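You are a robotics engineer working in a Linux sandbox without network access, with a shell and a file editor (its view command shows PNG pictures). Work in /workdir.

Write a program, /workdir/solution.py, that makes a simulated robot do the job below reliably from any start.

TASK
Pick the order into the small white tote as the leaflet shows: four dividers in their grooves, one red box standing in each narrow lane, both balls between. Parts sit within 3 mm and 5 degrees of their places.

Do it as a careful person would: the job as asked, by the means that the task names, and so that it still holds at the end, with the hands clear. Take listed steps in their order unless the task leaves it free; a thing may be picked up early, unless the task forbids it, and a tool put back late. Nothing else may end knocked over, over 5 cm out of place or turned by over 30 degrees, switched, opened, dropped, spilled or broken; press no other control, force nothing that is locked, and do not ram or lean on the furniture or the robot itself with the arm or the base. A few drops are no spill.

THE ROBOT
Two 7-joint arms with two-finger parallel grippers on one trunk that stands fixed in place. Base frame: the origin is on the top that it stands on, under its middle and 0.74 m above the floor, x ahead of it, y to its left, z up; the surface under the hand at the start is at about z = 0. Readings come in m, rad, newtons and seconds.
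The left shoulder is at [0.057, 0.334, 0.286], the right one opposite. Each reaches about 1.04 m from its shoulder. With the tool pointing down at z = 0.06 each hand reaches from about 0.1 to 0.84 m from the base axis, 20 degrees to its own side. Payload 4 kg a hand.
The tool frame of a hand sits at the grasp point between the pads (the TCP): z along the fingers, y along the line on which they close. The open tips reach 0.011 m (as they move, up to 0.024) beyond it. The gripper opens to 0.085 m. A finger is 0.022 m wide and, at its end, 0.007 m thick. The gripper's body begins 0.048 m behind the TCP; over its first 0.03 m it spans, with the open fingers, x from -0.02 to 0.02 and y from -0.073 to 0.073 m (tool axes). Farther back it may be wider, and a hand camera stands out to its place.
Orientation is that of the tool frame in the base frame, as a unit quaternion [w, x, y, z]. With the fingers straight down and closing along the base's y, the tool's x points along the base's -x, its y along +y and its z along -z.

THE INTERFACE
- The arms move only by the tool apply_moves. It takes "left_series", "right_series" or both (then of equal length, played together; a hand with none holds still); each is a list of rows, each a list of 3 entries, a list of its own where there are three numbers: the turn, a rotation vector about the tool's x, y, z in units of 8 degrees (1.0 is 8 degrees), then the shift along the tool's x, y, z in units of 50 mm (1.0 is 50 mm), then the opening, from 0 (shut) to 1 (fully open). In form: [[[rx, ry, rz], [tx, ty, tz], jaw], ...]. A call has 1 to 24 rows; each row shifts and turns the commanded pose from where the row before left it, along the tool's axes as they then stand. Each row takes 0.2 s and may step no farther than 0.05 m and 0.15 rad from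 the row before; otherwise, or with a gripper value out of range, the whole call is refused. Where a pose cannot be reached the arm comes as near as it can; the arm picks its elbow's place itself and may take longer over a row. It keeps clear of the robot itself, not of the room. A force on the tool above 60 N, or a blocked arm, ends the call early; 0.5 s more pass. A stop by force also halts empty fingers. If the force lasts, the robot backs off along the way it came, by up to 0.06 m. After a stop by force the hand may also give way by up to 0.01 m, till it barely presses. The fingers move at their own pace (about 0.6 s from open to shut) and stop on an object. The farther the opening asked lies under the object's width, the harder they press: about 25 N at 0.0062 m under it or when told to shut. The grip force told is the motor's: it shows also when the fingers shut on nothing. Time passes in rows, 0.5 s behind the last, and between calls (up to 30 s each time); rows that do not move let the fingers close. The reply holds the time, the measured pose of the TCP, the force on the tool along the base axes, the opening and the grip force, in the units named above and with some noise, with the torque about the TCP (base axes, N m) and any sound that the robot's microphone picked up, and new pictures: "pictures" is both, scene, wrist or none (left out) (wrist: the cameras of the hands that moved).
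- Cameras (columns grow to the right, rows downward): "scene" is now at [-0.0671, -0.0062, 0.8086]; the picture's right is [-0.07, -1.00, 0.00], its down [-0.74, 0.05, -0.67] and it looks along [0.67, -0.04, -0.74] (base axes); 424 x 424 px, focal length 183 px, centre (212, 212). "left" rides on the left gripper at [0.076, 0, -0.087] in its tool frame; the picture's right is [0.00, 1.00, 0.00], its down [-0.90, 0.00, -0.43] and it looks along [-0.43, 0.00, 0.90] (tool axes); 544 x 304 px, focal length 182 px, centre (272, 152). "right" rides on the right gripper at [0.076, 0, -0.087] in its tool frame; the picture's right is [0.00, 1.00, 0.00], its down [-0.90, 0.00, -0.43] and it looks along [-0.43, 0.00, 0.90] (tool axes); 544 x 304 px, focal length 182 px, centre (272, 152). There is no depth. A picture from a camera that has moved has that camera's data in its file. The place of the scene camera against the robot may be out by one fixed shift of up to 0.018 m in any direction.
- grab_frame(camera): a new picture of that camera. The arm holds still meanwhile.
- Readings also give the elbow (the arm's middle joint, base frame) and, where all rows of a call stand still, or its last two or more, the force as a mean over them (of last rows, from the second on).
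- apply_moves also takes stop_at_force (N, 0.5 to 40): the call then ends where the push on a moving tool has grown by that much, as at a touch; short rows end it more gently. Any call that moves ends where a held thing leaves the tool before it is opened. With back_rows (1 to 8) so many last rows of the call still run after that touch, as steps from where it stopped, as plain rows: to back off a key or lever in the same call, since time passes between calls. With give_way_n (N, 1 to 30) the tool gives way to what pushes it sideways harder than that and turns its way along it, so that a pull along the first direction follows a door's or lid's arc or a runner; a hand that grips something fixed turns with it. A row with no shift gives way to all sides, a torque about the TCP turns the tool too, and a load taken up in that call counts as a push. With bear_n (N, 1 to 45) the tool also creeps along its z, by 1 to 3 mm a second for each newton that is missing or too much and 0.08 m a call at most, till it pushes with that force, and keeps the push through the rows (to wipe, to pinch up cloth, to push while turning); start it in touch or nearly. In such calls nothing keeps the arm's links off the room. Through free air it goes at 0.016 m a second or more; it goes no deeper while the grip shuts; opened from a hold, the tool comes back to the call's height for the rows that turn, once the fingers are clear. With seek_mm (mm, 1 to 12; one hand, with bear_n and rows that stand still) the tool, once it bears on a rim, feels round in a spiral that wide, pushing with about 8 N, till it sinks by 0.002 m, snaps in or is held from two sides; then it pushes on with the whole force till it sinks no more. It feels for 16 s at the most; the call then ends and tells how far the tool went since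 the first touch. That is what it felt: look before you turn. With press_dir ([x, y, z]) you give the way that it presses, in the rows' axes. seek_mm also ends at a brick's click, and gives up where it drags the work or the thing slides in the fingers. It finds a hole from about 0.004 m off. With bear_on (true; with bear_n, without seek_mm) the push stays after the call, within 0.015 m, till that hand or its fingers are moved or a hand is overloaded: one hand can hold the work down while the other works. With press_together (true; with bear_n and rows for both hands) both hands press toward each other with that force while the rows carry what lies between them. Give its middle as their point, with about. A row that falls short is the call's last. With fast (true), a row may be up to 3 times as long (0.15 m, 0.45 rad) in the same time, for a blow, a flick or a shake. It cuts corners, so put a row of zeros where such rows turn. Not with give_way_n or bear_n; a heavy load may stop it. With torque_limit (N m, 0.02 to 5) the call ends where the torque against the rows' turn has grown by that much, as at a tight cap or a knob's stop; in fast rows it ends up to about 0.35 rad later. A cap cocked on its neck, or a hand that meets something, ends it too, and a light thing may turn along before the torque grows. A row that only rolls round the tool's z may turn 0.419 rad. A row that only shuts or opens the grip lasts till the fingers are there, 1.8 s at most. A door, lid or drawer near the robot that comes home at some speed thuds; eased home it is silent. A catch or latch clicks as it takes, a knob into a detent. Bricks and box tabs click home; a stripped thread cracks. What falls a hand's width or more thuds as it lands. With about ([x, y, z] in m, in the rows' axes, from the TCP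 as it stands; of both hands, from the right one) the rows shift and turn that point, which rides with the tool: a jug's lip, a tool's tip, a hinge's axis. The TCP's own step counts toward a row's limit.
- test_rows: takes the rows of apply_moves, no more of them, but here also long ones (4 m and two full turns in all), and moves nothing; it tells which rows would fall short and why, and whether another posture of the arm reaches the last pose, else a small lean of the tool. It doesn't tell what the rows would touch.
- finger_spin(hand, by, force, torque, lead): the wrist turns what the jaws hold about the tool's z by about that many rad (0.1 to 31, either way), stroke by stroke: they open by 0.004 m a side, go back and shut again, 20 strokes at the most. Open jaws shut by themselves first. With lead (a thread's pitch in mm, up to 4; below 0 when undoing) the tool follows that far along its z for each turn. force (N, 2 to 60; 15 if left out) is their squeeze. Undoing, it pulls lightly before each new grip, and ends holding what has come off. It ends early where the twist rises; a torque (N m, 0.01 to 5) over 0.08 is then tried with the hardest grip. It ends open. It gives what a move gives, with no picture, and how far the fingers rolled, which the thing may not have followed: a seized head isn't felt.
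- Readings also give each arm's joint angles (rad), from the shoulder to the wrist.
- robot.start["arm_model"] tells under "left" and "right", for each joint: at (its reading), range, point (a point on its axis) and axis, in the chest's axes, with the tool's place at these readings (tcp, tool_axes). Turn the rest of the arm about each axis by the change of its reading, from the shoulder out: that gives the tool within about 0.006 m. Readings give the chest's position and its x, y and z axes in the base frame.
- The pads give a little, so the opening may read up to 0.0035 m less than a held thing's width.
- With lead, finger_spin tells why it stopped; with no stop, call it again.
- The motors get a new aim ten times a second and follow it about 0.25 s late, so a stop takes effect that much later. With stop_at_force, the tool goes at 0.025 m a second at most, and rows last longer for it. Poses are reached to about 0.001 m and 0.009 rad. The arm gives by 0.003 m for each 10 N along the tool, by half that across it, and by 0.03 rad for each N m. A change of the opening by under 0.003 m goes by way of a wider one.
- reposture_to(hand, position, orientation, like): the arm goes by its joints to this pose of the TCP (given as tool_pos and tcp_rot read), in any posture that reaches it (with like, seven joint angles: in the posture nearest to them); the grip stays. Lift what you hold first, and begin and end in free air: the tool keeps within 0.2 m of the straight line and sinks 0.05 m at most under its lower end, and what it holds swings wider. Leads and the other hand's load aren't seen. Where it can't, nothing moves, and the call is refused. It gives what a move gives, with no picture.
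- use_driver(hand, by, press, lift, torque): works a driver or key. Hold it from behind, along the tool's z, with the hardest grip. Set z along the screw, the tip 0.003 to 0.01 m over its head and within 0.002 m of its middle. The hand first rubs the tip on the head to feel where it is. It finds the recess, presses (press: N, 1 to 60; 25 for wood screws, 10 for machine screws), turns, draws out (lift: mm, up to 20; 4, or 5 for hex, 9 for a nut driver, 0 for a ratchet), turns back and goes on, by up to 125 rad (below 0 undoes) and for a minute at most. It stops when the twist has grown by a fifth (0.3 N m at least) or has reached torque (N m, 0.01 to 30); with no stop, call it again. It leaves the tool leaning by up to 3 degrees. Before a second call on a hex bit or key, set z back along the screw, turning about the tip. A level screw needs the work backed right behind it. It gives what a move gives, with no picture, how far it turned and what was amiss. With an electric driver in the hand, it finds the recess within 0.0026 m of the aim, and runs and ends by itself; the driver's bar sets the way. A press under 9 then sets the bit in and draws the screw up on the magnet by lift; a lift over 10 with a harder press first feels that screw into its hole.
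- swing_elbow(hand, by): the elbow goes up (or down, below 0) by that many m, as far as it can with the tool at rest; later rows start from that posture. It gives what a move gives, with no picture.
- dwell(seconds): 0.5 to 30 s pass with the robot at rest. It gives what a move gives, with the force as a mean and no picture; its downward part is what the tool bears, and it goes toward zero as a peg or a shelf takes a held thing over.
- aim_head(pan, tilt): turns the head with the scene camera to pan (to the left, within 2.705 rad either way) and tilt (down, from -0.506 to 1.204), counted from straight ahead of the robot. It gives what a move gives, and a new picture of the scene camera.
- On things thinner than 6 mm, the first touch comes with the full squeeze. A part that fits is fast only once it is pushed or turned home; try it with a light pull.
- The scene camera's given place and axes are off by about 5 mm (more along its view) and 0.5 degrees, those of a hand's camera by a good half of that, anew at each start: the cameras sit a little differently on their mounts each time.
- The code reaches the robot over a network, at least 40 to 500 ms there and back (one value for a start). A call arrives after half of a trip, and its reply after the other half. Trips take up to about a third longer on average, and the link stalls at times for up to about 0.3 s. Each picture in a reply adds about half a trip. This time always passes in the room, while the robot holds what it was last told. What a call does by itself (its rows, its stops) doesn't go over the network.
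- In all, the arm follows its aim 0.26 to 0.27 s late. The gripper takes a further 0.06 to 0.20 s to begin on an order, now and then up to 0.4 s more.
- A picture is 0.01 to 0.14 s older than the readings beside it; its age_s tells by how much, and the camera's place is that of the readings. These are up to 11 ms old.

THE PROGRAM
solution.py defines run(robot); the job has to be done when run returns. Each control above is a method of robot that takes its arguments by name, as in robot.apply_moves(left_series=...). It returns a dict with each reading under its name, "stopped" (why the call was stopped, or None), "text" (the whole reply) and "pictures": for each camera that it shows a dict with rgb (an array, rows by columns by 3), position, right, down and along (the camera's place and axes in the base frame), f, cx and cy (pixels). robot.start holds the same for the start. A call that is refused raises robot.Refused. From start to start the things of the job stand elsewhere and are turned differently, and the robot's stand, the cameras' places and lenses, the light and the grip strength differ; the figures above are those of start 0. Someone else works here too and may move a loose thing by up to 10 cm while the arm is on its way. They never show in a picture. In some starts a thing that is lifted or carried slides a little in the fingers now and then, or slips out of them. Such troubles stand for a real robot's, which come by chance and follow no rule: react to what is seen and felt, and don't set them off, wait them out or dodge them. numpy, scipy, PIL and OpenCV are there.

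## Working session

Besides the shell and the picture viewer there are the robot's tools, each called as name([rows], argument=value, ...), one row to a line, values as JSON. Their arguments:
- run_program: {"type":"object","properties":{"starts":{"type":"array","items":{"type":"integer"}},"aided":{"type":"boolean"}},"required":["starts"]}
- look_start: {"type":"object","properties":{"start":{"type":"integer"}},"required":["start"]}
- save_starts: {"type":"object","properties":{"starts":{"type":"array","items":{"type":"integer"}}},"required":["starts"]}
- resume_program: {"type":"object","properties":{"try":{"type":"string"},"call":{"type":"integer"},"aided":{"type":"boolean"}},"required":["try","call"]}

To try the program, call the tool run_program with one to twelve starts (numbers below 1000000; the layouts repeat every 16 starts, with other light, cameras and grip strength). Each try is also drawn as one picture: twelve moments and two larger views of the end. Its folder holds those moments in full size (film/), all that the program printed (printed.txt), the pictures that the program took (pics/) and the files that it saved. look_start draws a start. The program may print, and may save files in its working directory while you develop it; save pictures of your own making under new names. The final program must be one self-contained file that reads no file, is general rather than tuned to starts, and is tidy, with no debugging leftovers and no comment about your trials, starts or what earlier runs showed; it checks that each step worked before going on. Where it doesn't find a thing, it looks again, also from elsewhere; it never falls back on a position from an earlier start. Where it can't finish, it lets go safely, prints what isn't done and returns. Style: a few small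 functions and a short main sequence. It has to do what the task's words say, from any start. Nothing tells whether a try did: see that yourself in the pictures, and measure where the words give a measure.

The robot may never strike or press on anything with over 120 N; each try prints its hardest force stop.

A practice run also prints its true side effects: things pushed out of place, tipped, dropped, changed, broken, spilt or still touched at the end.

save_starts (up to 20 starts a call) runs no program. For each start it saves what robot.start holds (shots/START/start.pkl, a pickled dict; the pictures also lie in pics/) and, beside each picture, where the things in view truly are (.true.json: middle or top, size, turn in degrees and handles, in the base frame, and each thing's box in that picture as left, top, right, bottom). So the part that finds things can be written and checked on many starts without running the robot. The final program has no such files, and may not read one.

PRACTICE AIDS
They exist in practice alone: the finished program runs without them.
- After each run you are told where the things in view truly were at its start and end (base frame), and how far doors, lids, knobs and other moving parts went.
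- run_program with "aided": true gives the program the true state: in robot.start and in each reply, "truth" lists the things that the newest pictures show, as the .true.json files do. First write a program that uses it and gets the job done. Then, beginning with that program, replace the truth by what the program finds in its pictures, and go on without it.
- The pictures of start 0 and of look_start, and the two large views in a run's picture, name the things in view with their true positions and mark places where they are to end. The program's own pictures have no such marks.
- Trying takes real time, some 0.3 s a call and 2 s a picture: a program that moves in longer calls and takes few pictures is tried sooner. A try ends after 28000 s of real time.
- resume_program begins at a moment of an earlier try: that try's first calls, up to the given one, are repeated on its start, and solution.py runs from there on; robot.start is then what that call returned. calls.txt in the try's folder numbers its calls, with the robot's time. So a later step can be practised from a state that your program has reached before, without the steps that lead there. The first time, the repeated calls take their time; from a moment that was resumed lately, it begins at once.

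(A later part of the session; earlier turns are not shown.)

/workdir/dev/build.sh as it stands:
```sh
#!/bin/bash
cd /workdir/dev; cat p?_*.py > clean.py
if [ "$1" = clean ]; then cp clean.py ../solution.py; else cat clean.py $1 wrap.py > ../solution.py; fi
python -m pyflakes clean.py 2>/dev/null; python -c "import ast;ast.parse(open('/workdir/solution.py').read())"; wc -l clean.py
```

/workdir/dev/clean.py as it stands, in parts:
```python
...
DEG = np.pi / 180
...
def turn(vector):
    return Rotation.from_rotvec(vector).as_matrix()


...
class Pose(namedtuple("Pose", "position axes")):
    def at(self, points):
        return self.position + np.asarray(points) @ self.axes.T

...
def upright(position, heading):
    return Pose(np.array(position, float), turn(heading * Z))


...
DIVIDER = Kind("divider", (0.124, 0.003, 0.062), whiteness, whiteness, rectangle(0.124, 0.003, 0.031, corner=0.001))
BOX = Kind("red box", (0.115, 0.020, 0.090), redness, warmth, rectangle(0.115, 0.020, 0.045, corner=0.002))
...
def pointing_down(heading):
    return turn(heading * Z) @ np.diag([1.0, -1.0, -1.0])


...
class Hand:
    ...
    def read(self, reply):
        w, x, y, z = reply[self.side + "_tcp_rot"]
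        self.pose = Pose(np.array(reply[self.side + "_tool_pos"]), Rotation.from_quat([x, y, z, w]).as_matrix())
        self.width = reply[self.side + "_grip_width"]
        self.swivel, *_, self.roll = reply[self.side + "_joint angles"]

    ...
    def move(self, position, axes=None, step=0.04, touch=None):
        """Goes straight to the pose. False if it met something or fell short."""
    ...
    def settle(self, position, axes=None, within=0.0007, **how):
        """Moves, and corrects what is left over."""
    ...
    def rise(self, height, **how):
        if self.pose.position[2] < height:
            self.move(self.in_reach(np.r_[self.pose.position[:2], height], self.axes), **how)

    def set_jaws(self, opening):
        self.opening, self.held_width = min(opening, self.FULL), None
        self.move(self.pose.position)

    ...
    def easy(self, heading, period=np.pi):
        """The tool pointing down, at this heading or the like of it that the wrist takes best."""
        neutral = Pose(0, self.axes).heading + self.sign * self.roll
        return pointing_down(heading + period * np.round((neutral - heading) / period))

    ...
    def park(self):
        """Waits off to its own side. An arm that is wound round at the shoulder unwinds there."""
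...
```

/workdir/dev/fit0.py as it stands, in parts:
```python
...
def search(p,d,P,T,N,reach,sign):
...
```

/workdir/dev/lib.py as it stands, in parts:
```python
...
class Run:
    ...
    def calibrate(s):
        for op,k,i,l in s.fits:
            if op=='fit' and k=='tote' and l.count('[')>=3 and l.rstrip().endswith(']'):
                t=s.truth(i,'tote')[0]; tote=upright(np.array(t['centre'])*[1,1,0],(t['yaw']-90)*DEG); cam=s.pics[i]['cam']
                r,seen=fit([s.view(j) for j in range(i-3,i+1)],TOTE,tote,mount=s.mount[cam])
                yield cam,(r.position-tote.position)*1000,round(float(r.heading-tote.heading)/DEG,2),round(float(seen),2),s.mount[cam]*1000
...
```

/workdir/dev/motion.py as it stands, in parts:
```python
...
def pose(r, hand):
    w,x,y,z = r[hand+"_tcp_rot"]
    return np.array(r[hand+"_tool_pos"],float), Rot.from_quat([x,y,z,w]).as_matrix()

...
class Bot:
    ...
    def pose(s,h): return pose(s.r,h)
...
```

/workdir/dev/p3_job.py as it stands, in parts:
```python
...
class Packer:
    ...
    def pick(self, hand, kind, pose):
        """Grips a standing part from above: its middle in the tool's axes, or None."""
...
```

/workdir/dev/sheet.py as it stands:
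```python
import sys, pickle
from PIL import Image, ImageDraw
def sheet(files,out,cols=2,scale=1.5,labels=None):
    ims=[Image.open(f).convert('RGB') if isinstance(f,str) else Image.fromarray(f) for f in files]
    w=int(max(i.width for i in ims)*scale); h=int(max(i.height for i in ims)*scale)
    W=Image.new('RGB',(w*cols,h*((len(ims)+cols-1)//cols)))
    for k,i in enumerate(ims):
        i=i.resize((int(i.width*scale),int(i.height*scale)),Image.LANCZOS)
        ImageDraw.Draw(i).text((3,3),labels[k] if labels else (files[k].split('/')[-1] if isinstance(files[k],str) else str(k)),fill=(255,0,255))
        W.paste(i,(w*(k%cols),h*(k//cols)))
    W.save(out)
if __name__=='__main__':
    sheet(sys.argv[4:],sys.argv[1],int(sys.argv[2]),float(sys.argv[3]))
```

run_program(starts=[16,18,19,20,21,22,23,24,26,28,29,31], aided=true)

```text
start 16: the program ran to its end; ended at 342 s after 248 calls; force stops 0; side effects: none; picture: runs/013_start16/film.png
truly, at the start (base frame, m): short divider middle [0.44, 0.209, 0.036], turned 90.0 degrees; short divider middle [0.44, 0.251, 0.036], turned 90.0 degrees; short divider middle [0.44, 0.299, 0.036], turned 90.0 degrees; short divider middle [0.44, 0.341, 0.036], turned 90.0 degrees; small red box middle [0.475, -0.372, 0.05], turned -180.0 degrees; small red box middle [0.475, -0.317, 0.05], turned -180.0 degrees; small red box middle [0.475, -0.262, 0.05], turned -180.0 degrees; small red box middle [0.475, -0.207, 0.05], turned -180.0 degrees; toy football middle [0.595, 0.22, 0.029], turned 100.0 degrees; toy ball middle [0.595, 0.31, 0.029], turned 100.0 degrees; small order tote middle [0.475, 0.0, 0.038], turned 90.0 degrees; leaflet middle [0.212, -0.005, 0.133], turned 77.0 degrees
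truly, at the end (base frame, m): short divider middle [0.475, -0.069, 0.036], turned 90.0 degrees; short divider middle [0.475, -0.034, 0.036], turned 90.0 degrees; short divider middle [0.476, 0.036, 0.036], turned 90.0 degrees; short divider middle [0.477, 0.07, 0.036], turned 90.0 degrees; small red box middle [0.475, -0.372, 0.05], turned -180.0 degrees; small red box middle [0.475, -0.317, 0.05], turned -180.0 degrees; small red box middle [0.475, -0.262, 0.05], turned -180.0 degrees; small red box middle [0.475, 0.017, 0.051], turned 180.0 degrees; toy football middle [0.462, 0.083, 0.089], turned 29.0 degrees; toy ball middle [0.408, 0.157, 0.025], turned 31.0 degrees
 235.4 DROP red box at 46: 0 -371 49 y-179 t90; 0 -316 49 y-179 t90; -1 -261 49 y-179 t90; -1 17 50 y180 t112
 286.9 DROP football at 88: -14 83 88 y29 t135
 329.3 DROP pink ball at 176: -69 157 24 y31 t99
 341.6 min elbow 0.5532

start 18: the program ran to its end; ended at 300 s after 201 calls; force stops 0; side effects: none; picture: runs/013_start18/film.png
truly, at the start (base frame, m): short divider middle [0.39, 0.259, 0.036], turned 90.0 degrees; short divider middle [0.39, 0.301, 0.036], turned 90.0 degrees; short divider middle [0.39, 0.349, 0.036], turned 90.0 degrees; short divider middle [0.39, 0.391, 0.036], turned 90.0 degrees; small red box middle [0.425, -0.323, 0.05], turned 180.0 degrees; small red box middle [0.425, -0.268, 0.05], turned 180.0 degrees; small red box middle [0.425, -0.213, 0.05], turned 180.0 degrees; small red box middle [0.425, -0.158, 0.05], turned 180.0 degrees; toy football middle [0.545, 0.27, 0.029], turned 100.0 degrees; toy ball middle [0.545, 0.36, 0.029], turned 100.0 degrees; small order tote middle [0.425, 0.05, 0.038], turned 90.0 degrees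; leaflet middle [0.2, -0.04, 0.133], turned 86.0 degrees
truly, at the end (base frame, m): short divider middle [0.426, -0.019, 0.036], turned 90.0 degrees; short divider middle [0.378, 0.207, 0.004], turned 88.0 degrees; short divider middle [0.393, 0.211, 0.008], turned -92.0 degrees; short divider middle [0.39, 0.391, 0.036], turned 90.0 degrees; small red box middle [0.425, -0.323, 0.05], turned 180.0 degrees; small red box middle [0.425, -0.268, 0.05], turned 180.0 degrees; small red box middle [0.428, -0.115, 0.061], turned -180.0 degrees; small red box middle [0.423, -0.102, 0.044], turned -180.0 degrees; toy football middle [0.545, 0.27, 0.029], turned 100.0 degrees; toy ball middle [0.545, 0.36, 0.029], turned 100.0 degrees
 123.5 DROP divider at 117: 1 -70 35 y89 t0; -46 157 3 y85 t85; -34 299 35 y89 t3; -34 341 35 y89 t3
 160.1 DROP divider at 232: 1 -70 35 y89 t0; -46 157 3 y87 t85; -31 161 7 y-92 t95; -34 341 35 y89 t3
 249.1 DROP red box at -184: -1 -373 49 y179 t90; -1 -318 49 y179 t90; 0 -263 49 y179 t90; -2 -153 43 y-180 t120
 285.2 DROP red box at -154: -1 -373 49 y179 t90; -1 -318 49 y179 t90; 2 -165 60 y-180 t120; -2 -152 43 y-180 t120
 300.1 min elbow 0.5844

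start 19: the program ran to its end; ended at 269 s after 175 calls; force stops 0; side effects: none; picture: runs/013_start19/film.png
truly, at the start (base frame, m): short divider middle [0.39, 0.259, 0.036], turned 90.0 degrees; short divider middle [0.39, 0.301, 0.036], turned 90.0 degrees; short divider middle [0.39, 0.349, 0.036], turned 90.0 degrees; short divider middle [0.39, 0.391, 0.036], turned 90.0 degrees; small red box middle [0.425, -0.322, 0.05], turned -180.0 degrees; small red box middle [0.425, -0.267, 0.05], turned -180.0 degrees; small red box middle [0.425, -0.212, 0.05], turned -180.0 degrees; small red box middle [0.425, -0.157, 0.05], turned -180.0 degrees; toy football middle [0.545, 0.27, 0.029], turned 100.0 degrees; toy ball middle [0.545, 0.36, 0.029], turned 100.0 degrees; leaflet middle [0.195, -0.017, 0.133], turned 81.0 degrees; small order tote middle [0.425, 0.05, 0.038], turned 90.0 degrees
truly, at the end (base frame, m): short divider middle [0.425, -0.002, 0.034], turned 6.0 degrees; short divider middle [0.38, 0.199, 0.009], turned 95.0 degrees; short divider middle [0.39, 0.349, 0.036], turned 90.0 degrees; short divider middle [0.39, 0.391, 0.036], turned 90.0 degrees; small red box middle [0.425, -0.322, 0.05], turned -180.0 degrees; small red box middle [0.425, -0.278, 0.051], turned -180.0 degrees; small red box middle [0.427, -0.237, 0.05], turned -180.0 degrees; small red box middle [0.416, -0.12, 0.026], turned -180.0 degrees; toy football middle [0.545, 0.27, 0.029], turned 100.0 degrees; toy ball middle [0.545, 0.36, 0.029], turned 100.0 degrees
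  91.5 DROP divider at -24: 0 -52 33 y6 t95; -36 250 35 y90 t3; -36 298 35 y90 t3; -36 340 35 y90 t3
 129.2 DROP divider at 147: 0 -52 33 y6 t95; -46 148 8 y95 t75; -36 298 35 y90 t3; -36 340 35 y90 t3
 216.2 DROP red box at -146: 0 -370 49 y-179 t90; 0 -315 49 y-179 t90; 0 -260 49 y-179 t90; -8 -168 25 y-179 t22
 255.8 DROP red box at -249: 0 -370 49 y-179 t90; 0 -326 50 y-179 t73; 2 -285 49 y-179 t47; -8 -168 25 y-179 t22
 269.2 min elbow 0.5893

start 20: the program ran to its end; ended at 290 s after 209 calls; force stops 0; side effects: none; picture: runs/013_start20/film.png
truly, at the start (base frame, m): short divider middle [0.44, 0.209, 0.036], turned 90.0 degrees; short divider middle [0.44, 0.251, 0.036], turned 90.0 degrees; short divider middle [0.44, 0.299, 0.036], turned 90.0 degrees; short divider middle [0.44, 0.341, 0.036], turned 90.0 degrees; small red box middle [0.475, -0.372, 0.05], turned -180.0 degrees; small red box middle [0.475, -0.317, 0.05], turned -180.0 degrees; small red box middle [0.475, -0.262, 0.05], turned -180.0 degrees; small red box middle [0.475, -0.207, 0.05], turned -180.0 degrees; toy football middle [0.595, 0.22, 0.029], turned 100.0 degrees; toy ball middle [0.595, 0.31, 0.029], turned 100.0 degrees; small order tote middle [0.475, 0.0, 0.038], turned 90.0 degrees; leaflet middle [0.21, -0.05, 0.133], turned 93.0 degrees
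truly, at the end (base frame, m): short divider middle [0.475, -0.069, 0.036], turned 90.0 degrees; short divider middle [0.475, -0.013, 0.036], turned 33.0 degrees; short divider middle [0.383, 0.251, 0.019], turned -180.0 degrees; short divider middle [0.44, 0.341, 0.036], turned 90.0 degrees; small red box middle [0.475, -0.372, 0.05], turned -180.0 degrees; small red box middle [0.475, -0.317, 0.05], turned -180.0 degrees; small red box middle [0.474, -0.164, 0.047], turned -180.0 degrees; small red box middle [0.476, -0.143, 0.046], turned -180.0 degrees; toy football middle [0.595, 0.22, 0.029], turned 100.0 degrees; toy ball middle [0.595, 0.31, 0.029], turned 100.0 degrees
 118.5 DROP divider at 33: 0 -70 36 y90 t1; 0 -14 36 y33 t90; -35 298 36 y90 t3; -35 340 36 y90 t3
 156.0 DROP divider at 278: 0 -70 36 y90 t1; 0 -14 36 y33 t90; -92 249 19 y-179 t87; -35 340 36 y90 t3
 239.0 DROP red box at -172: -1 -372 49 y-179 t90; -1 -317 49 y-179 t90; -1 -262 49 y-179 t90; 0 -163 44 y-178 t90
 275.2 DROP red box at -167: -1 -372 49 y-179 t90; -1 -317 49 y-179 t90; -2 -164 46 y-179 t110; 0 -143 45 y-179 t110
 289.9 min elbow 0.5498

start 21: the program ran to its end; ended at 447 s after 277 calls; force stops 0; side effects: none; picture: runs/013_start21/film.png
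truly, at the start (base frame, m): short divider middle [0.44, 0.259, 0.036], turned 90.0 degrees; short divider middle [0.44, 0.301, 0.036], turned 90.0 degrees; short divider middle [0.44, 0.349, 0.036], turned 90.0 degrees; short divider middle [0.44, 0.391, 0.036], turned 90.0 degrees; small red box middle [0.475, -0.322, 0.05], turned -180.0 degrees; small red box middle [0.475, -0.267, 0.05], turned -180.0 degrees; small red box middle [0.475, -0.212, 0.05], turned -180.0 degrees; small red box middle [0.475, -0.157, 0.05], turned -180.0 degrees; toy football middle [0.595, 0.27, 0.029], turned 100.0 degrees; toy ball middle [0.595, 0.36, 0.029], turned 100.0 degrees; small order tote middle [0.475, 0.05, 0.038], turned 90.0 degrees; leaflet middle [0.204, -0.017, 0.133], turned 79.0 degrees
truly, at the end (base frame, m): short divider middle [0.478, -0.022, 0.036], turned 90.0 degrees; short divider middle [0.478, 0.013, 0.036], turned 90.0 degrees; short divider middle [0.478, 0.084, 0.036], turned 90.0 degrees; short divider middle [0.477, 0.119, 0.036], turned 90.0 degrees; small red box middle [0.475, -0.322, 0.05], turned -180.0 degrees; small red box middle [0.475, -0.267, 0.05], turned -180.0 degrees; small red box middle [0.475, -0.212, 0.05], turned -180.0 degrees; small red box middle [0.477, 0.045, 0.046], turned -180.0 degrees; toy football middle [0.513, 0.461, 0.025], turned 89.0 degrees; toy ball middle [0.627, 0.138, 0.025], turned 131.0 degrees
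 308.6 DROP red box at -85: -2 -370 50 y-180 t90; -1 -315 50 y-180 t90; -1 -260 50 y-180 t90; 0 -3 46 y-180 t131
 375.0 DROP football at 116: 37 412 25 y88 t3
 434.5 DROP pink ball at 287: 150 88 25 y130 t119
 446.8 min elbow 0.5591

start 22: the program ran to its end; ended at 361 s after 290 calls; force stops 0; side effects: ord football on the floor; picture: runs/013_start22/film.png
truly, at the start (base frame, m): short divider middle [0.53, 0.402, 0.036], turned 45.0 degrees; short divider middle [0.559, 0.432, 0.036], turned 45.0 degrees; short divider middle [0.594, 0.466, 0.036], turned 45.0 degrees; short divider middle [0.623, 0.495, 0.036], turned 45.0 degrees; small red box middle [0.143, -0.034, 0.05], turned 135.0 degrees; small red box middle [0.182, 0.005, 0.05], turned 135.0 degrees; small red box middle [0.221, 0.044, 0.05], turned 135.0 degrees; small red box middle [0.26, 0.083, 0.05], turned 135.0 degrees; toy football middle [0.647, 0.3, 0.029], turned 55.0 degrees; toy ball middle [0.711, 0.364, 0.029], turned 55.0 degrees; small order tote middle [0.407, 0.23, 0.038], turned 45.0 degrees; leaflet middle [0.246, 0.54, 0.133], turned 42.0 degrees
truly, at the end (base frame, m): short divider middle [0.356, 0.179, 0.036], turned 45.0 degrees; short divider middle [0.38, 0.204, 0.036], turned 45.0 degrees; short divider middle [0.429, 0.253, 0.036], turned 45.0 degrees; short divider middle [0.455, 0.278, 0.036], turned 45.0 degrees; small red box middle [0.143, -0.034, 0.05], turned 135.0 degrees; small red box middle [0.287, 0.108, 0.026], turned 135.0 degrees; small red box middle [0.443, 0.263, 0.05], turned 135.0 degrees; small red box middle [0.467, 0.29, 0.05], turned 135.0 degrees; toy ball middle [0.567, 0.347, 0.025], turned 105.0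 degrees; leaflet middle [0.246, 0.54, 0.133], turned 42.0 degrees; small order tote middle [0.405, 0.229, 0.038], turned 45.0 degrees
 265.1 DROP red box at -96: 2 -370 50 y180 t90; 3 -167 26 y180 t22; 2 52 50 y180 t90; 0 88 50 y180 t90
 309.1 DROP football at 93: 912 -201 -715 y61 t63
 352.8 DROP pink ball at 249: 30 199 25 y150 t174
 361.3 min elbow 0.4843

start 23: the program ran to its end; ended at 285 s after 222 calls; force stops 0; side effects: none; picture: runs/013_start23/film.png
truly, at the start (base frame, m): short divider middle [0.44, 0.309, 0.036], turned 90.0 degrees; short divider middle [0.44, 0.351, 0.036], turned 90.0 degrees; short divider middle [0.44, 0.399, 0.036], turned 90.0 degrees; short divider middle [0.44, 0.441, 0.036], turned 90.0 degrees; small red box middle [0.475, -0.272, 0.05], turned -180.0 degrees; small red box middle [0.475, -0.217, 0.05], turned -180.0 degrees; small red box middle [0.475, -0.162, 0.05], turned -180.0 degrees; small red box middle [0.475, -0.107, 0.05], turned -180.0 degrees; toy football middle [0.595, 0.32, 0.029], turned 100.0 degrees; toy ball middle [0.595, 0.41, 0.029], turned 100.0 degrees; leaflet middle [0.22, -0.01, 0.133], turned 87.0 degrees; small order tote middle [0.475, 0.1, 0.038], turned 90.0 degrees
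truly, at the end (base frame, m): short divider middle [0.474, 0.03, 0.036], turned 90.0 degrees; short divider middle [0.475, 0.065, 0.036], turned 90.0 degrees; short divider middle [0.479, 0.249, 0.009], turned 90.0 degrees; short divider middle [0.366, 0.256, 0.01], turned 112.0 degrees; small red box middle [0.475, -0.272, 0.05], turned -180.0 degrees; small red box middle [0.475, -0.217, 0.05], turned -180.0 degrees; small red box middle [0.476, -0.143, 0.034], turned -180.0 degrees; small red box middle [0.492, -0.051, 0.045], turned 178.0 degrees; toy football middle [0.595, 0.32, 0.029], turned 100.0 degrees; toy ball middle [0.595, 0.41, 0.029], turned 100.0 degrees
 128.5 DROP divider at 103: 0 -71 35 y90 t0; 0 -36 35 y90 t0; 3 147 8 y90 t76; -36 339 35 y90 t3
 160.4 DROP divider at 211: 0 -71 35 y90 t0; 0 -36 35 y90 t0; 3 147 8 y90 t76; -109 154 9 y112 t81
 244.8 DROP red box at -193: -2 -372 50 y-180 t90; -2 -317 50 y-180 t90; -1 -262 50 y-180 t90; 15 -151 45 y177 t90
 276.5 DROP red box at -192: -2 -372 50 y-180 t90; -2 -317 50 y-180 t90; 0 -243 34 y-180 t0; 15 -151 45 y177 t90
 284.6 min elbow 0.5048

start 24: the program ran to its end; ended at 405 s after 283 calls; force stops 0; side effects: none; picture: runs/013_start24/film.png
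truly, at the start (base frame, m): short divider middle [0.44, 0.209, 0.036], turned 90.0 degrees; short divider middle [0.44, 0.251, 0.036], turned 90.0 degrees; short divider middle [0.44, 0.299, 0.036], turned 90.0 degrees; short divider middle [0.44, 0.341, 0.036], turned 90.0 degrees; small red box middle [0.475, -0.373, 0.05], turned 180.0 degrees; small red box middle [0.475, -0.318, 0.05], turned 180.0 degrees; small red box middle [0.475, -0.263, 0.05], turned 180.0 degrees; small red box middle [0.475, -0.208, 0.05], turned 180.0 degrees; toy football middle [0.595, 0.22, 0.029], turned 100.0 degrees; toy ball middle [0.595, 0.31, 0.029], turned 100.0 degrees; small order tote middle [0.475, 0.0, 0.038], turned 90.0 degrees; leaflet middle [0.208, 0.033, 0.133], turned 97.0 degrees
truly, at the end (base frame, m): short divider middle [0.476, -0.071, 0.036], turned 90.0 degrees; short divider middle [0.476, -0.036, 0.036], turned 90.0 degrees; short divider middle [0.476, 0.034, 0.036], turned 90.0 degrees; short divider middle [0.477, 0.069, 0.036], turned 90.0 degrees; small red box middle [0.475, -0.373, 0.05], turned 180.0 degrees; small red box middle [0.477, -0.204, 0.034], turned 180.0 degrees; small red box middle [0.476, 0.052, 0.05], turned 180.0 degrees; small red box middle [0.477, 0.089, 0.05], turned 180.0 degrees; toy football middle [0.442, -0.008, 0.03], turned -77.0 degrees; toy ball middle [0.49, 0.17, 0.025], turned -19.0 degrees
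 295.2 DROP red box at -84: 0 -371 49 y179 t90; 1 -202 33 y179 t0; 0 53 49 y179 t90; 1 90 49 y179 t90
 346.3 DROP football at 43: -33 -6 29 y-77 t70
 390.2 DROP pink ball at 131: 14 171 24 y-19 t102
 404.8 min elbow 0.5495

start 26: the program ran to its end; ended at 325 s after 237 calls; force stops 0; side effects: none; picture: runs/013_start26/film.png
truly, at the start (base frame, m): short divider middle [0.44, 0.309, 0.036], turned 90.0 degrees; short divider middle [0.44, 0.351, 0.036], turned 90.0 degrees; short divider middle [0.44, 0.399, 0.036], turned 90.0 degrees; short divider middle [0.44, 0.441, 0.036], turned 90.0 degrees; small red box middle [0.475, -0.272, 0.05], turned -180.0 degrees; small red box middle [0.475, -0.217, 0.05], turned -180.0 degrees; small red box middle [0.475, -0.162, 0.05], turned -180.0 degrees; small red box middle [0.475, -0.107, 0.05], turned -180.0 degrees; toy football middle [0.595, 0.32, 0.029], turned 100.0 degrees; toy ball middle [0.595, 0.41, 0.029], turned 100.0 degrees; small order tote middle [0.475, 0.1, 0.038], turned 90.0 degrees; leaflet middle [0.197, -0.012, 0.133], turned 102.0 degrees
truly, at the end (base frame, m): short divider middle [0.477, 0.031, 0.036], turned 90.0 degrees; short divider middle [0.478, 0.065, 0.036], turned 90.0 degrees; short divider middle [0.477, 0.168, 0.029], turned 0.0 degrees; short divider middle [0.479, 0.249, 0.009], turned -170.0 degrees; small red box middle [0.475, -0.307, 0.027], turned -180.0 degrees; small red box middle [0.475, -0.217, 0.05], turned -180.0 degrees; small red box middle [0.475, -0.162, 0.05], turned -180.0 degrees; small red box middle [0.474, -0.109, 0.05], turned -180.0 degrees; toy football middle [0.595, 0.32, 0.029], turned 100.0 degrees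; toy ball middle [0.595, 0.41, 0.029], turned 100.0 degrees
 144.7 DROP divider at 82: 1 -69 36 y89 t0; 2 -35 36 y89 t0; 2 67 29 y0 t90; -33 340 36 y89 t3
 180.5 DROP divider at 228: 1 -69 36 y89 t0; 2 -35 36 y89 t0; 2 67 29 y0 t90; 4 148 9 y-170 t90
 246.2    TEXT stopped in row 5 (left hand): the held thing left the tool; the commanded pose is now the measured one
 264.9 DROP red box at 228: -5 -373 50 y-180 t90; -4 -318 50 y-180 t90; -4 -263 50 y-180 t90; -5 -210 50 y-180 t90
 312.5 DROP red box at -357: -5 -408 27 y-180 t23; -4 -318 50 y-180 t90; -4 -263 50 y-180 t90; -5 -210 50 y-180 t90
 325.4 min elbow 0.5212

start 28: the program ran to its end; ended at 294 s after 220 calls; force stops 0; side effects: none; picture: runs/013_start28/film.png
truly, at the start (base frame, m): short divider middle [0.44, 0.209, 0.036], turned 90.0 degrees; short divider middle [0.44, 0.251, 0.036], turned 90.0 degrees; short divider middle [0.44, 0.299, 0.036], turned 90.0 degrees; short divider middle [0.44, 0.341, 0.036], turned 90.0 degrees; small red box middle [0.475, -0.373, 0.05], turned 180.0 degrees; small red box middle [0.475, -0.318, 0.05], turned 180.0 degrees; small red box middle [0.475, -0.263, 0.05], turned 180.0 degrees; small red box middle [0.475, -0.208, 0.05], turned 180.0 degrees; toy football middle [0.595, 0.22, 0.029], turned 100.0 degrees; toy ball middle [0.595, 0.31, 0.029], turned 100.0 degrees; small order tote middle [0.475, 0.0, 0.038], turned 90.0 degrees; leaflet middle [0.202, -0.014, 0.133], turned 79.0 degrees
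truly, at the end (base frame, m): short divider middle [0.475, -0.07, 0.036], turned 90.0 degrees; short divider middle [0.476, -0.034, 0.036], turned 90.0 degrees; short divider middle [0.453, 0.15, 0.004], turned 86.0 degrees; short divider middle [0.444, 0.307, 0.024], turned 71.0 degrees; small red box middle [0.475, -0.373, 0.05], turned 180.0 degrees; small red box middle [0.475, -0.318, 0.05], turned 180.0 degrees; small red box middle [0.475, -0.208, 0.05], turned 179.0 degrees; small red box middle [0.475, -0.152, 0.044], turned -180.0 degrees; toy football middle [0.595, 0.22, 0.029], turned 100.0 degrees; toy ball middle [0.595, 0.31, 0.029], turned 100.0 degrees
 134.0 DROP divider at 128: 0 -71 36 y90 t0; 0 -35 36 y90 t0; -21 149 4 y86 t85; -34 340 36 y90 t3
 168.9 DROP divider at 337: 0 -71 36 y90 t0; 0 -35 36 y90 t0; -21 149 4 y86 t85; -30 306 24 y71 t90
 245.6 DROP red box at -197: 0 -373 49 y180 t90; 0 -318 49 y180 t90; 0 -263 49 y180 t90; 0 -152 43 y-179 t119
 280.9 DROP red box at -183: 0 -373 49 y180 t90; 0 -318 49 y180 t90; 0 -208 49 y179 t90; 0 -152 43 y-179 t119
 294.0 min elbow 0.5561

start 29: the program ran to its end; ended at 549 s after 311 calls; force stops 0; side effects: none; picture: runs/013_start29/film.png
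truly, at the start (base frame, m): short divider middle [0.44, 0.109, 0.036], turned 90.0 degrees; short divider middle [0.44, 0.151, 0.036], turned 90.0 degrees; short divider middle [0.44, 0.199, 0.036], turned 90.0 degrees; short divider middle [0.44, 0.241, 0.036], turned 90.0 degrees; small red box middle [0.475, -0.472, 0.05], turned -180.0 degrees; small red box middle [0.475, -0.417, 0.05], turned -180.0 degrees; small red box middle [0.475, -0.362, 0.05], turned -180.0 degrees; small red box middle [0.475, -0.307, 0.05], turned -180.0 degrees; toy football middle [0.595, 0.12, 0.029], turned 100.0 degrees; toy ball middle [0.595, 0.21, 0.029], turned 100.0 degrees; leaflet middle [0.224, 0.022, 0.133], turned 89.0 degrees; small order tote middle [0.475, -0.1, 0.038], turned 90.0 degrees
truly, at the end (base frame, m): short divider middle [0.474, -0.171, 0.036], turned 90.0 degrees; short divider middle [0.474, -0.137, 0.036], turned 90.0 degrees; short divider middle [0.475, -0.066, 0.036], turned 89.0 degrees; small red box middle [0.463, -0.298, 0.034], turned -179.0 degrees; small red box middle [0.475, -0.154, 0.05], turned 179.0 degrees; small red box middle [0.475, -0.049, 0.05], turned 180.0 degrees; small red box middle [0.476, -0.014, 0.05], turned 179.0 degrees; toy football middle [0.529, 0.311, 0.025], turned 93.0 degrees; toy ball middle [0.417, 0.062, 0.025], turned 25.0 degrees
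 405.7 DROP red box at -119: -9 -196 34 y-178 t0; 1 -52 50 y179 t90; 0 52 50 y180 t90; 1 87 50 y179 t90
 470.1 DROP football at 104: 51 413 25 y93 t9
 534.4 DROP pink ball at 189: -58 163 25 y25 t142
 548.6 min elbow 0.5087

start 31: the program ran to its end; ended at 213 s after 152 calls; force stops 0; side effects: none; picture: runs/013_start31/film.png
truly, at the start (base frame, m): short divider middle [0.44, 0.109, 0.036], turned 90.0 degrees; short divider middle [0.44, 0.151, 0.036], turned 90.0 degrees; short divider middle [0.44, 0.199, 0.036], turned 90.0 degrees; short divider middle [0.44, 0.241, 0.036], turned 90.0 degrees; small red box middle [0.475, -0.473, 0.05], turned 180.0 degrees; small red box middle [0.475, -0.418, 0.05], turned 180.0 degrees; small red box middle [0.475, -0.363, 0.05], turned 180.0 degrees; small red box middle [0.475, -0.308, 0.05], turned 180.0 degrees; toy football middle [0.595, 0.12, 0.029], turned 100.0 degrees; toy ball middle [0.595, 0.21, 0.029], turned 100.0 degrees; leaflet middle [0.208, 0.03, 0.133], turned 80.0 degrees; small order tote middle [0.475, -0.1, 0.038], turned 90.0 degrees
truly, at the end (base frame, m): short divider middle [0.474, -0.172, 0.036], turned 90.0 degrees; short divider middle [0.473, -0.137, 0.036], turned 90.0 degrees; short divider middle [0.473, -0.068, 0.036], turned 90.0 degrees; short divider middle [0.445, 0.243, 0.036], turned 90.0 degrees; small red box middle [0.475, -0.473, 0.05], turned 180.0 degrees; small red box middle [0.475, -0.418, 0.05], turned 180.0 degrees; small red box middle [0.475, -0.363, 0.05], turned 180.0 degrees; small red box middle [0.475, -0.308, 0.05], turned 180.0 degrees; toy football middle [0.595, 0.12, 0.029], turned 100.0 degrees; toy ball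 middle [0.595, 0.21, 0.029], turned 100.0 degrees
 180.8    TEXT stopped in row 5 (left hand): the held thing left the tool; the commanded pose is now the measured one
the divider slipped out
 183.6 LOST divider left at [-34.4 344.2 150.1]
 200.4 LOST di 1 -70 36 y90 t0; di 0 -35 36 y90 t0; di 0 34 36 y90 t0; di -26 345 36 y90 t0; bo 0 -371 50 y180 t90; bo 0 -316 50 y180 t90; bo 0 -261 50 y180 t90; bo 1 -206 50 y180 t90; fo 123 221 29 y100 t46; ba 124 311 29 y100 t46
 213.0 min elbow 0.5223
```

```bash
cd /workdir/dev; cat > cases.py <<'E'
from lib import *
def cases(pattern='013_*'):
    for d in sorted(glob.glob('/workdir/runs/'+pattern)):
        r=Run(d.split('/')[-1]); last=None; done=False
        for l in r.log:
            m=re.search(r'pic (\d+) (\w+)',l)
            if m: last=int(m[1])
            m=re.search(r'DROP (divider|red box|football|pink ball) at',l)
            if m:
                if not done: list(r.calibrate()); done=True
                yield r,m[1],list(range(last-4,last+1))
if __name__=='__main__':
    C=list(cases())
    for k,out in (('divider','/tmp/a.png'),('red box','/tmp/b.png')):
        sel=[(r,i) for r,kk,i in C if kk==k]
        sheet([r.pics[i[1]]['pic']['rgb'][:230,102:442] for r,i in sel],out,4 if k=='divider' else 5,1.3 if k=='divider' else 1.05,['%s %d'%(r.name[4:],i[1]) for r,i in sel])
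E
python cases.py
```

```text
(no output)
```

View /tmp/a.png

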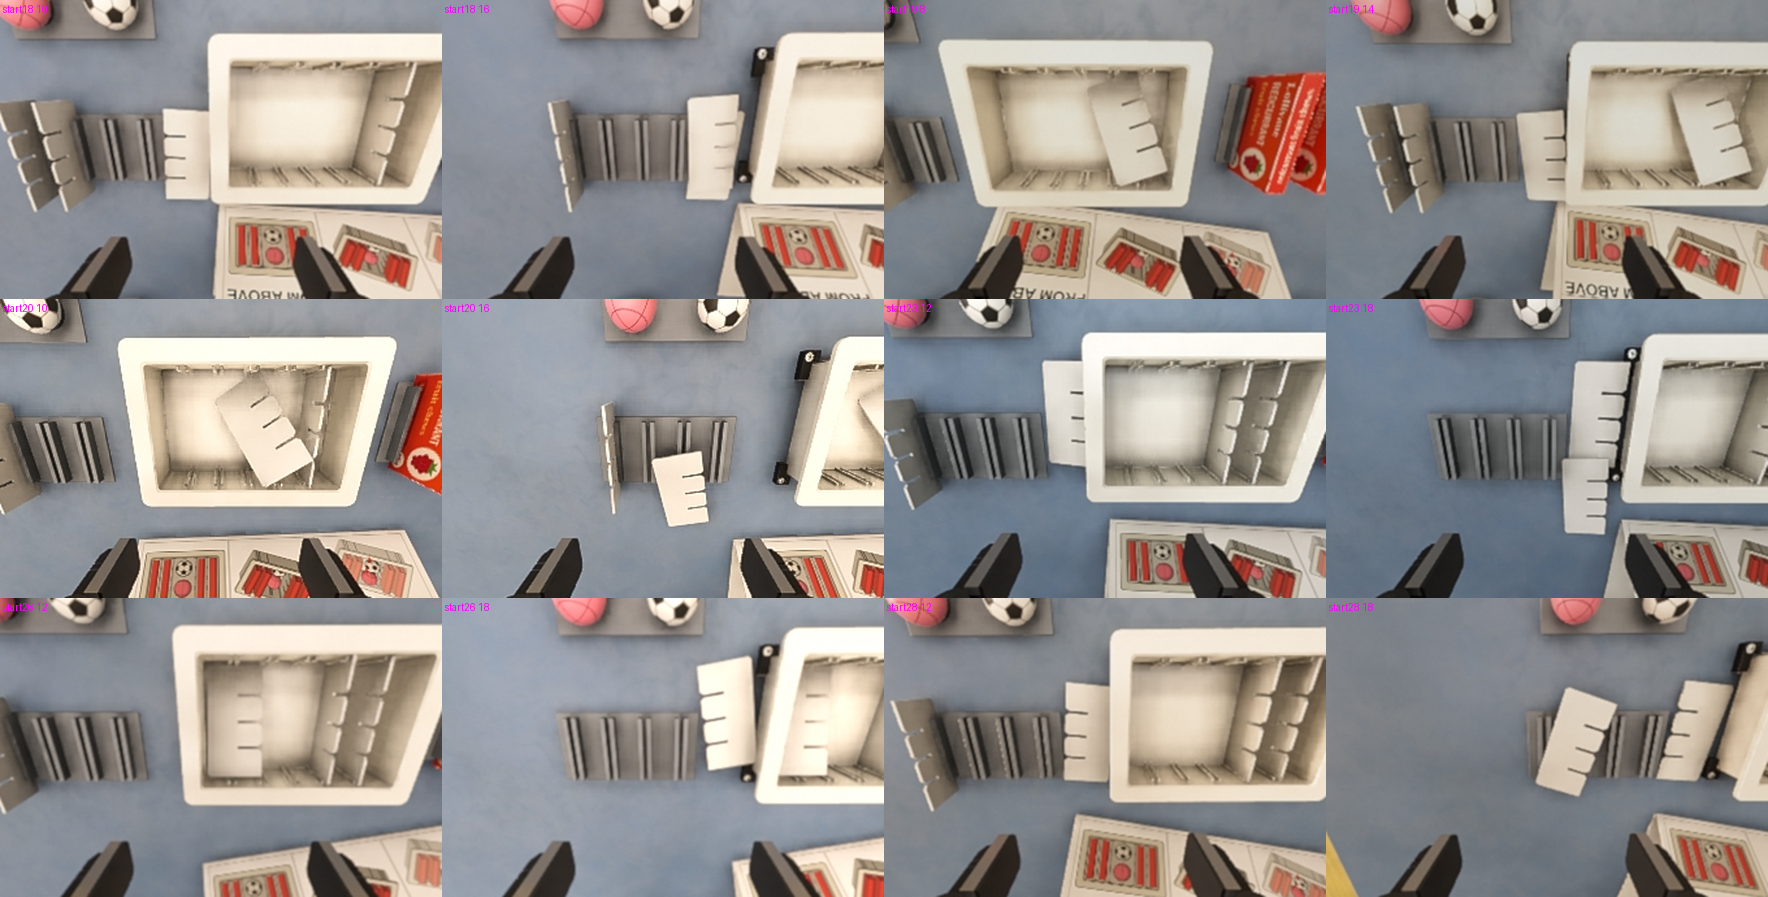

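View /tmp/b.png

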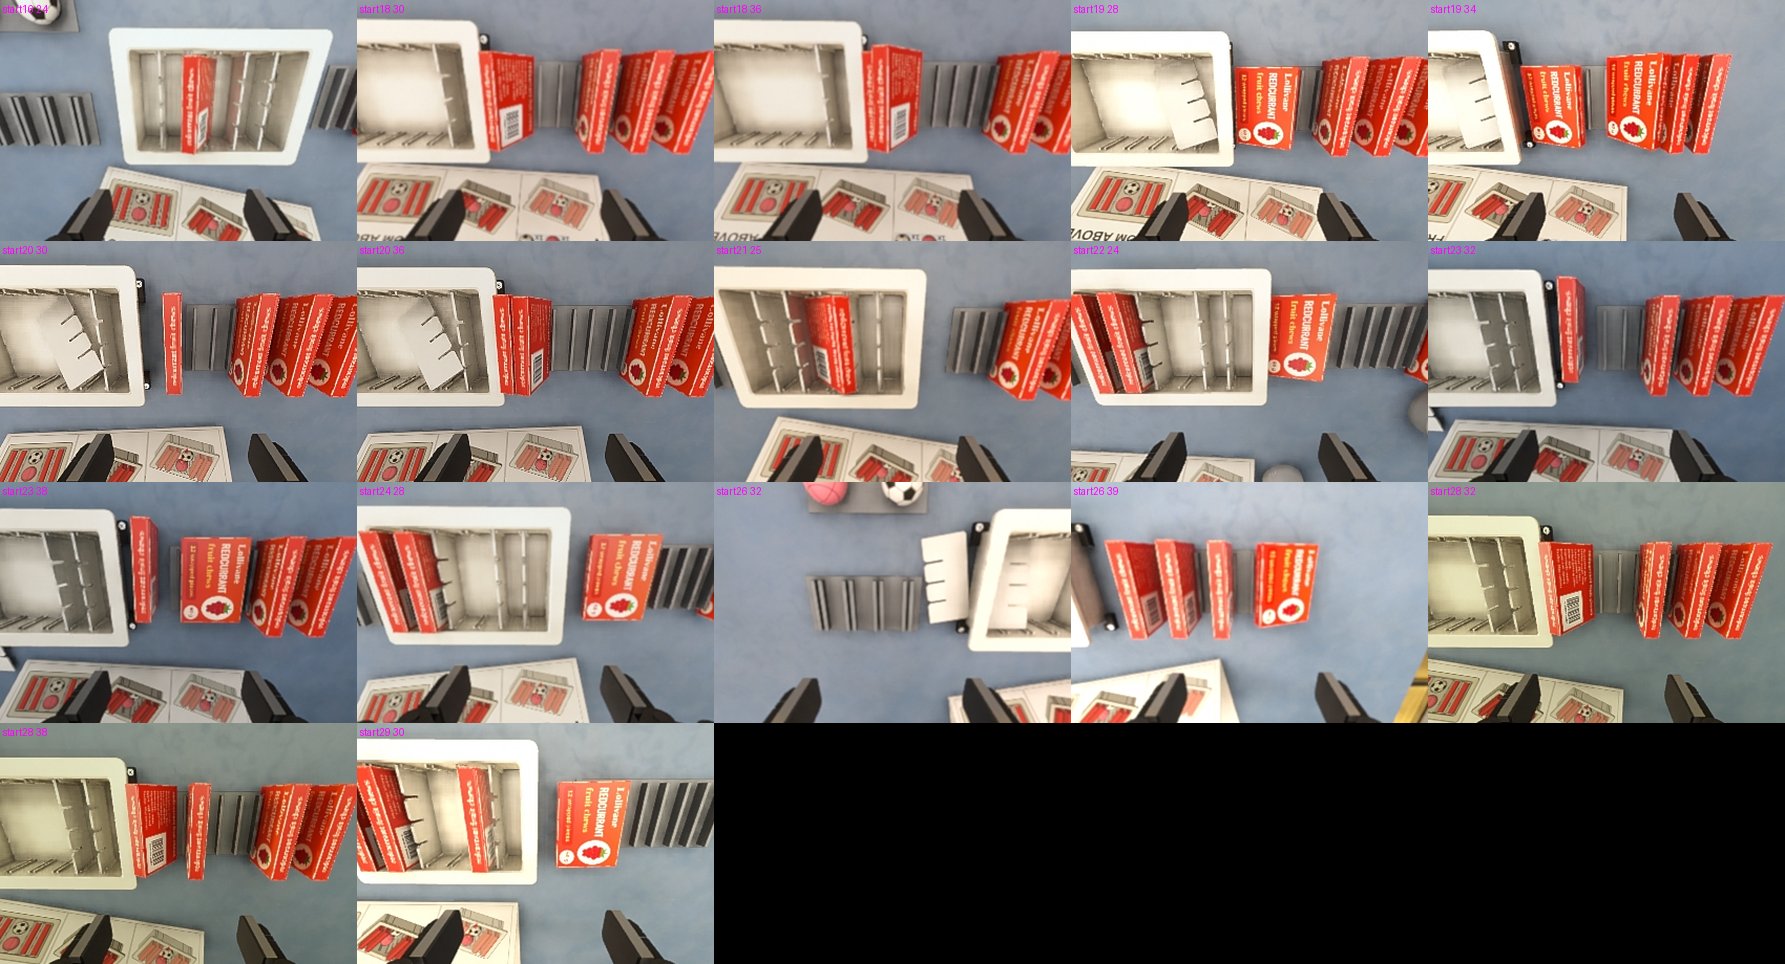

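```bash
cd /workdir/dev
cat > exp1.py <<'E'


def T(robot, hand, key, near):
    tr = robot.grab_frame(camera=hand.side)["truth"] + robot.grab_frame(camera="scene")["truth"]
    t = min([t for t in tr if key in t["name"]], key=lambda t: np.linalg.norm(np.subtract(t["centre"], near)))
    print("  truth", t["centre"], t["yaw"], t["tilt"], "w", hand.width, _S["t"]); return t
def force(h): return np.array(_S["state"][h.side + "_force"])
def lay(robot, h, kind, src, dst):
    h.park(); ax = pointing_down(0); pose = upright(src, 0)
    h.move([src[0], src[1], .2], ax); held = Packer.pick(None, h, kind, pose)
    h.rise(.2); h.move([dst[0], dst[1], .2]); a = turn(X * 35 * DEG) @ ax
    h.move([dst[0], dst[1], .14], a); h.move([dst[0], dst[1], .03], touch=3, step=.01)
    h.set_jaws(.085); h.move(h.pose.position - .06 * a[:, 2]); h.move([dst[0], dst[1], .2], ax)
def run(robot):
    L, R = Hand(robot, "left"), Hand(robot, "right")
    lay(robot, R, BOX, [.475, -.207, .05], [.65, -.25])
    t = T(robot, R, "red box", [.65, -.25, 0]); box = upright(t["centre"], ((t["yaw"] + 90) % 180 - 90) * DEG)
    print("calls so far mark"); robot.dwell(seconds=0.7)
    for ang, inset, over in ((45, .022, .012), (45, .03, .004), (38, .03, .012)):
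        corner = box.at([-.0575, .045, 0]); inward = turn(box.heading * Z - ang * DEG * Z) @ X
        ax = R.easy(box.heading - ang * DEG); p = corner + inset * inward
        R.set_jaws(.085); R.settle([p[0], p[1], .06], ax); R.settle([p[0], p[1], .026], step=.01, touch=4)
        w = 2 * (inset + .011); R.set_jaws(w + .006); R.set_jaws(w - over); print("pinch", ang, inset, "want", w, "got", R.width, _S["state"]["right_grasp_force"], force(R))
        R.move(R.pose.position + .04 * Z, step=.01); T(robot, R, "red box", R.pose.position)
        R.move(R.pose.position - .04 * Z, step=.01, touch=3); R.set_jaws(.085); R.rise(.15)
        t = T(robot, R, "red box", box.position); box = upright(t["centre"], ((t["yaw"] + 90) % 180 - 90) * DEG)
    R.set_jaws(0); R.settle([*box.position[:2], .06], pointing_down(0)); R.move([*box.position[:2], .03], step=.005, touch=3); print("touch", R.pose.position, force(R))
    for n in (3, 8):
        R.read(robot.apply_moves(right_series=[[[0, 0, 0], [0, .1, 0], 0]] * 6, bear_n=n)); print("drag", n, R.pose.position, force(R)); T(robot, R, "red box", box.position)
    R.rise(.1); R.move([.6, -.42, .1]); R.move([.6, -.42, .01], step=.005, touch=3); print("touch table", R.pose.position, force(R))
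    for n in (5, 10):
        for k in range(2): R.read(robot.apply_moves(right_series=[[[0, 0, 0], [.06, 0, 0], 0]] * 4, bear_n=n)); print("rub", n, R.pose.position, force(R))
    R.park()
    lay(robot, L, DIVIDER, [.44, .209, .036], [.65, .05])
    t = T(robot, L, "divider", [.65, .05, 0]); print(t)
E
./build.sh exp1.py >/dev/null
```

```text
(no output)
```

run_program(starts=[0], aided=true)

```text
start 0: the program ran to its end; ended at 180 s after 105 calls; force stops 0; side effects: none; picture: runs/014_start0/film.png
truly, at the start (base frame, m): short divider middle [0.44, 0.209, 0.036], turned 90.0 degrees; short divider middle [0.44, 0.251, 0.036], turned 90.0 degrees; short divider middle [0.44, 0.299, 0.036], turned 90.0 degrees; short divider middle [0.44, 0.341, 0.036], turned 90.0 degrees; small red box middle [0.475, -0.372, 0.05], turned -180.0 degrees; small red box middle [0.475, -0.317, 0.05], turned -180.0 degrees; small red box middle [0.475, -0.262, 0.05], turned -180.0 degrees; small red box middle [0.475, -0.207, 0.05], turned -180.0 degrees; toy football middle [0.595, 0.22, 0.029], turned 100.0 degrees; toy ball middle [0.595, 0.31, 0.029], turned 100.0 degrees; small order tote middle [0.475, 0.0, 0.038], turned 90.0 degrees; leaflet middle [0.212, -0.005, 0.133], turned 77.0 degrees
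truly, at the end (base frame, m): short divider middle [0.65, 0.048, 0.002], turned 90.0 degrees; short divider middle [0.44, 0.251, 0.036], turned 90.0 degrees; short divider middle [0.44, 0.299, 0.036], turned 90.0 degrees; short divider middle [0.44, 0.341, 0.036], turned 90.0 degrees; small red box middle [0.475, -0.372, 0.05], turned -180.0 degrees; small red box middle [0.475, -0.317, 0.05], turned -180.0 degrees; small red box middle [0.475, -0.262, 0.05], turned -180.0 degrees; small red box middle [0.661, -0.298, 0.01], turned 179.0 degrees; toy football middle [0.595, 0.22, 0.029], turned 100.0 degrees; toy ball middle [0.595, 0.31, 0.029], turned 100.0 degrees; small order tote middle [0.475, 0.0, 0.038], turned 90.0 degrees; leaflet middle [0.211, -0.005, 0.133], turned 77.0 degrees
  truth [0.65, -0.24, 0.01] 180.0 0 w 0.0851 35.2
calls so far mark
pinch 45 0.022 want 0.066 got 0.0543 0.7 [ 0.4  0.9 -0.4]
  truth [0.654, -0.245, 0.01] 179.0 0 w 0.0543 51.6
  truth [0.654, -0.245, 0.01] 179.0 0 w 0.0853 59.0
pinch 45 0.03 want 0.08199999999999999 got 0.0786 0.3 [ 0.   0.6 -0.5]
  truth [0.656, -0.246, 0.01] 179.0 0 w 0.0786 74.0
  truth [0.656, -0.247, 0.01] 179.0 0 w 0.0853 81.2
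pinch 38 0.03 want 0.08199999999999999 got 0.0711 2.7 [ 0.8 -1.   7.6]
  truth [0.659, -0.243, 0.01] 180.0 0 w 0.0703 94.9
  truth [0.659, -0.243, 0.01] 180.0 0 w 0.0854 102.0
touch [ 0.7 -0.2  0. ] [-0.8  0.3  1.1]
drag 3 [ 0.7 -0.3  0. ] [-0.7  0.7  3.2]
  truth [0.659, -0.268, 0.01] 179.0 0 w 0.0 115.5
drag 8 [ 0.7 -0.3  0. ] [ 0.1 -0.3  8.2]
  truth [0.661, -0.298, 0.01] 179.0 0 w 0.0 119.1
touch table [ 0.6 -0.4  0. ] [0.4 0.9 0.9]
rub 5 [ 0.6 -0.4  0. ] [-2.6 -1.3  4.1]
rub 5 [ 0.6 -0.4  0. ] [-2.7 -0.5  5. ]
rub 10 [ 0.6 -0.4  0. ] [-5.8 -0.2  9.7]
rub 10 [ 0.6 -0.4  0. ] [-6.1 -0.9  9.7]
 166.7    TEXT left hand out of reach, approached as far as the arm can: row 4 (row 4: joint 4 at its end (1 is at the shoulder); short by 0.005 m and 0.052 rad)
 176.2    TEXT left hand out of reach, approached as far as the arm can: row 2 (row 2: joint 4 at its end (1 is at the shoulder); short by 0.018 m and 0.0 rad) | the left upper arm leant on something, up to 6 N
  truth [0.65, 0.048, 0.002] 90.0 90 w 0.0851 178.4
{'name': 'short divider', 'centre': [0.65, 0.048, 0.002], 'size': [0.003, 0.124, 0.062], 'yaw': 90.0, 'tilt': 90, 'foot_top_z': [0.0, 0.003]}
Traceback (most recent call last):
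  File "solution.py", line 637, in run
    p = _S["packer"]
        ~~^^^^^^^^^^
KeyError: 'packer'

 178.4 min elbow 0.3426
```

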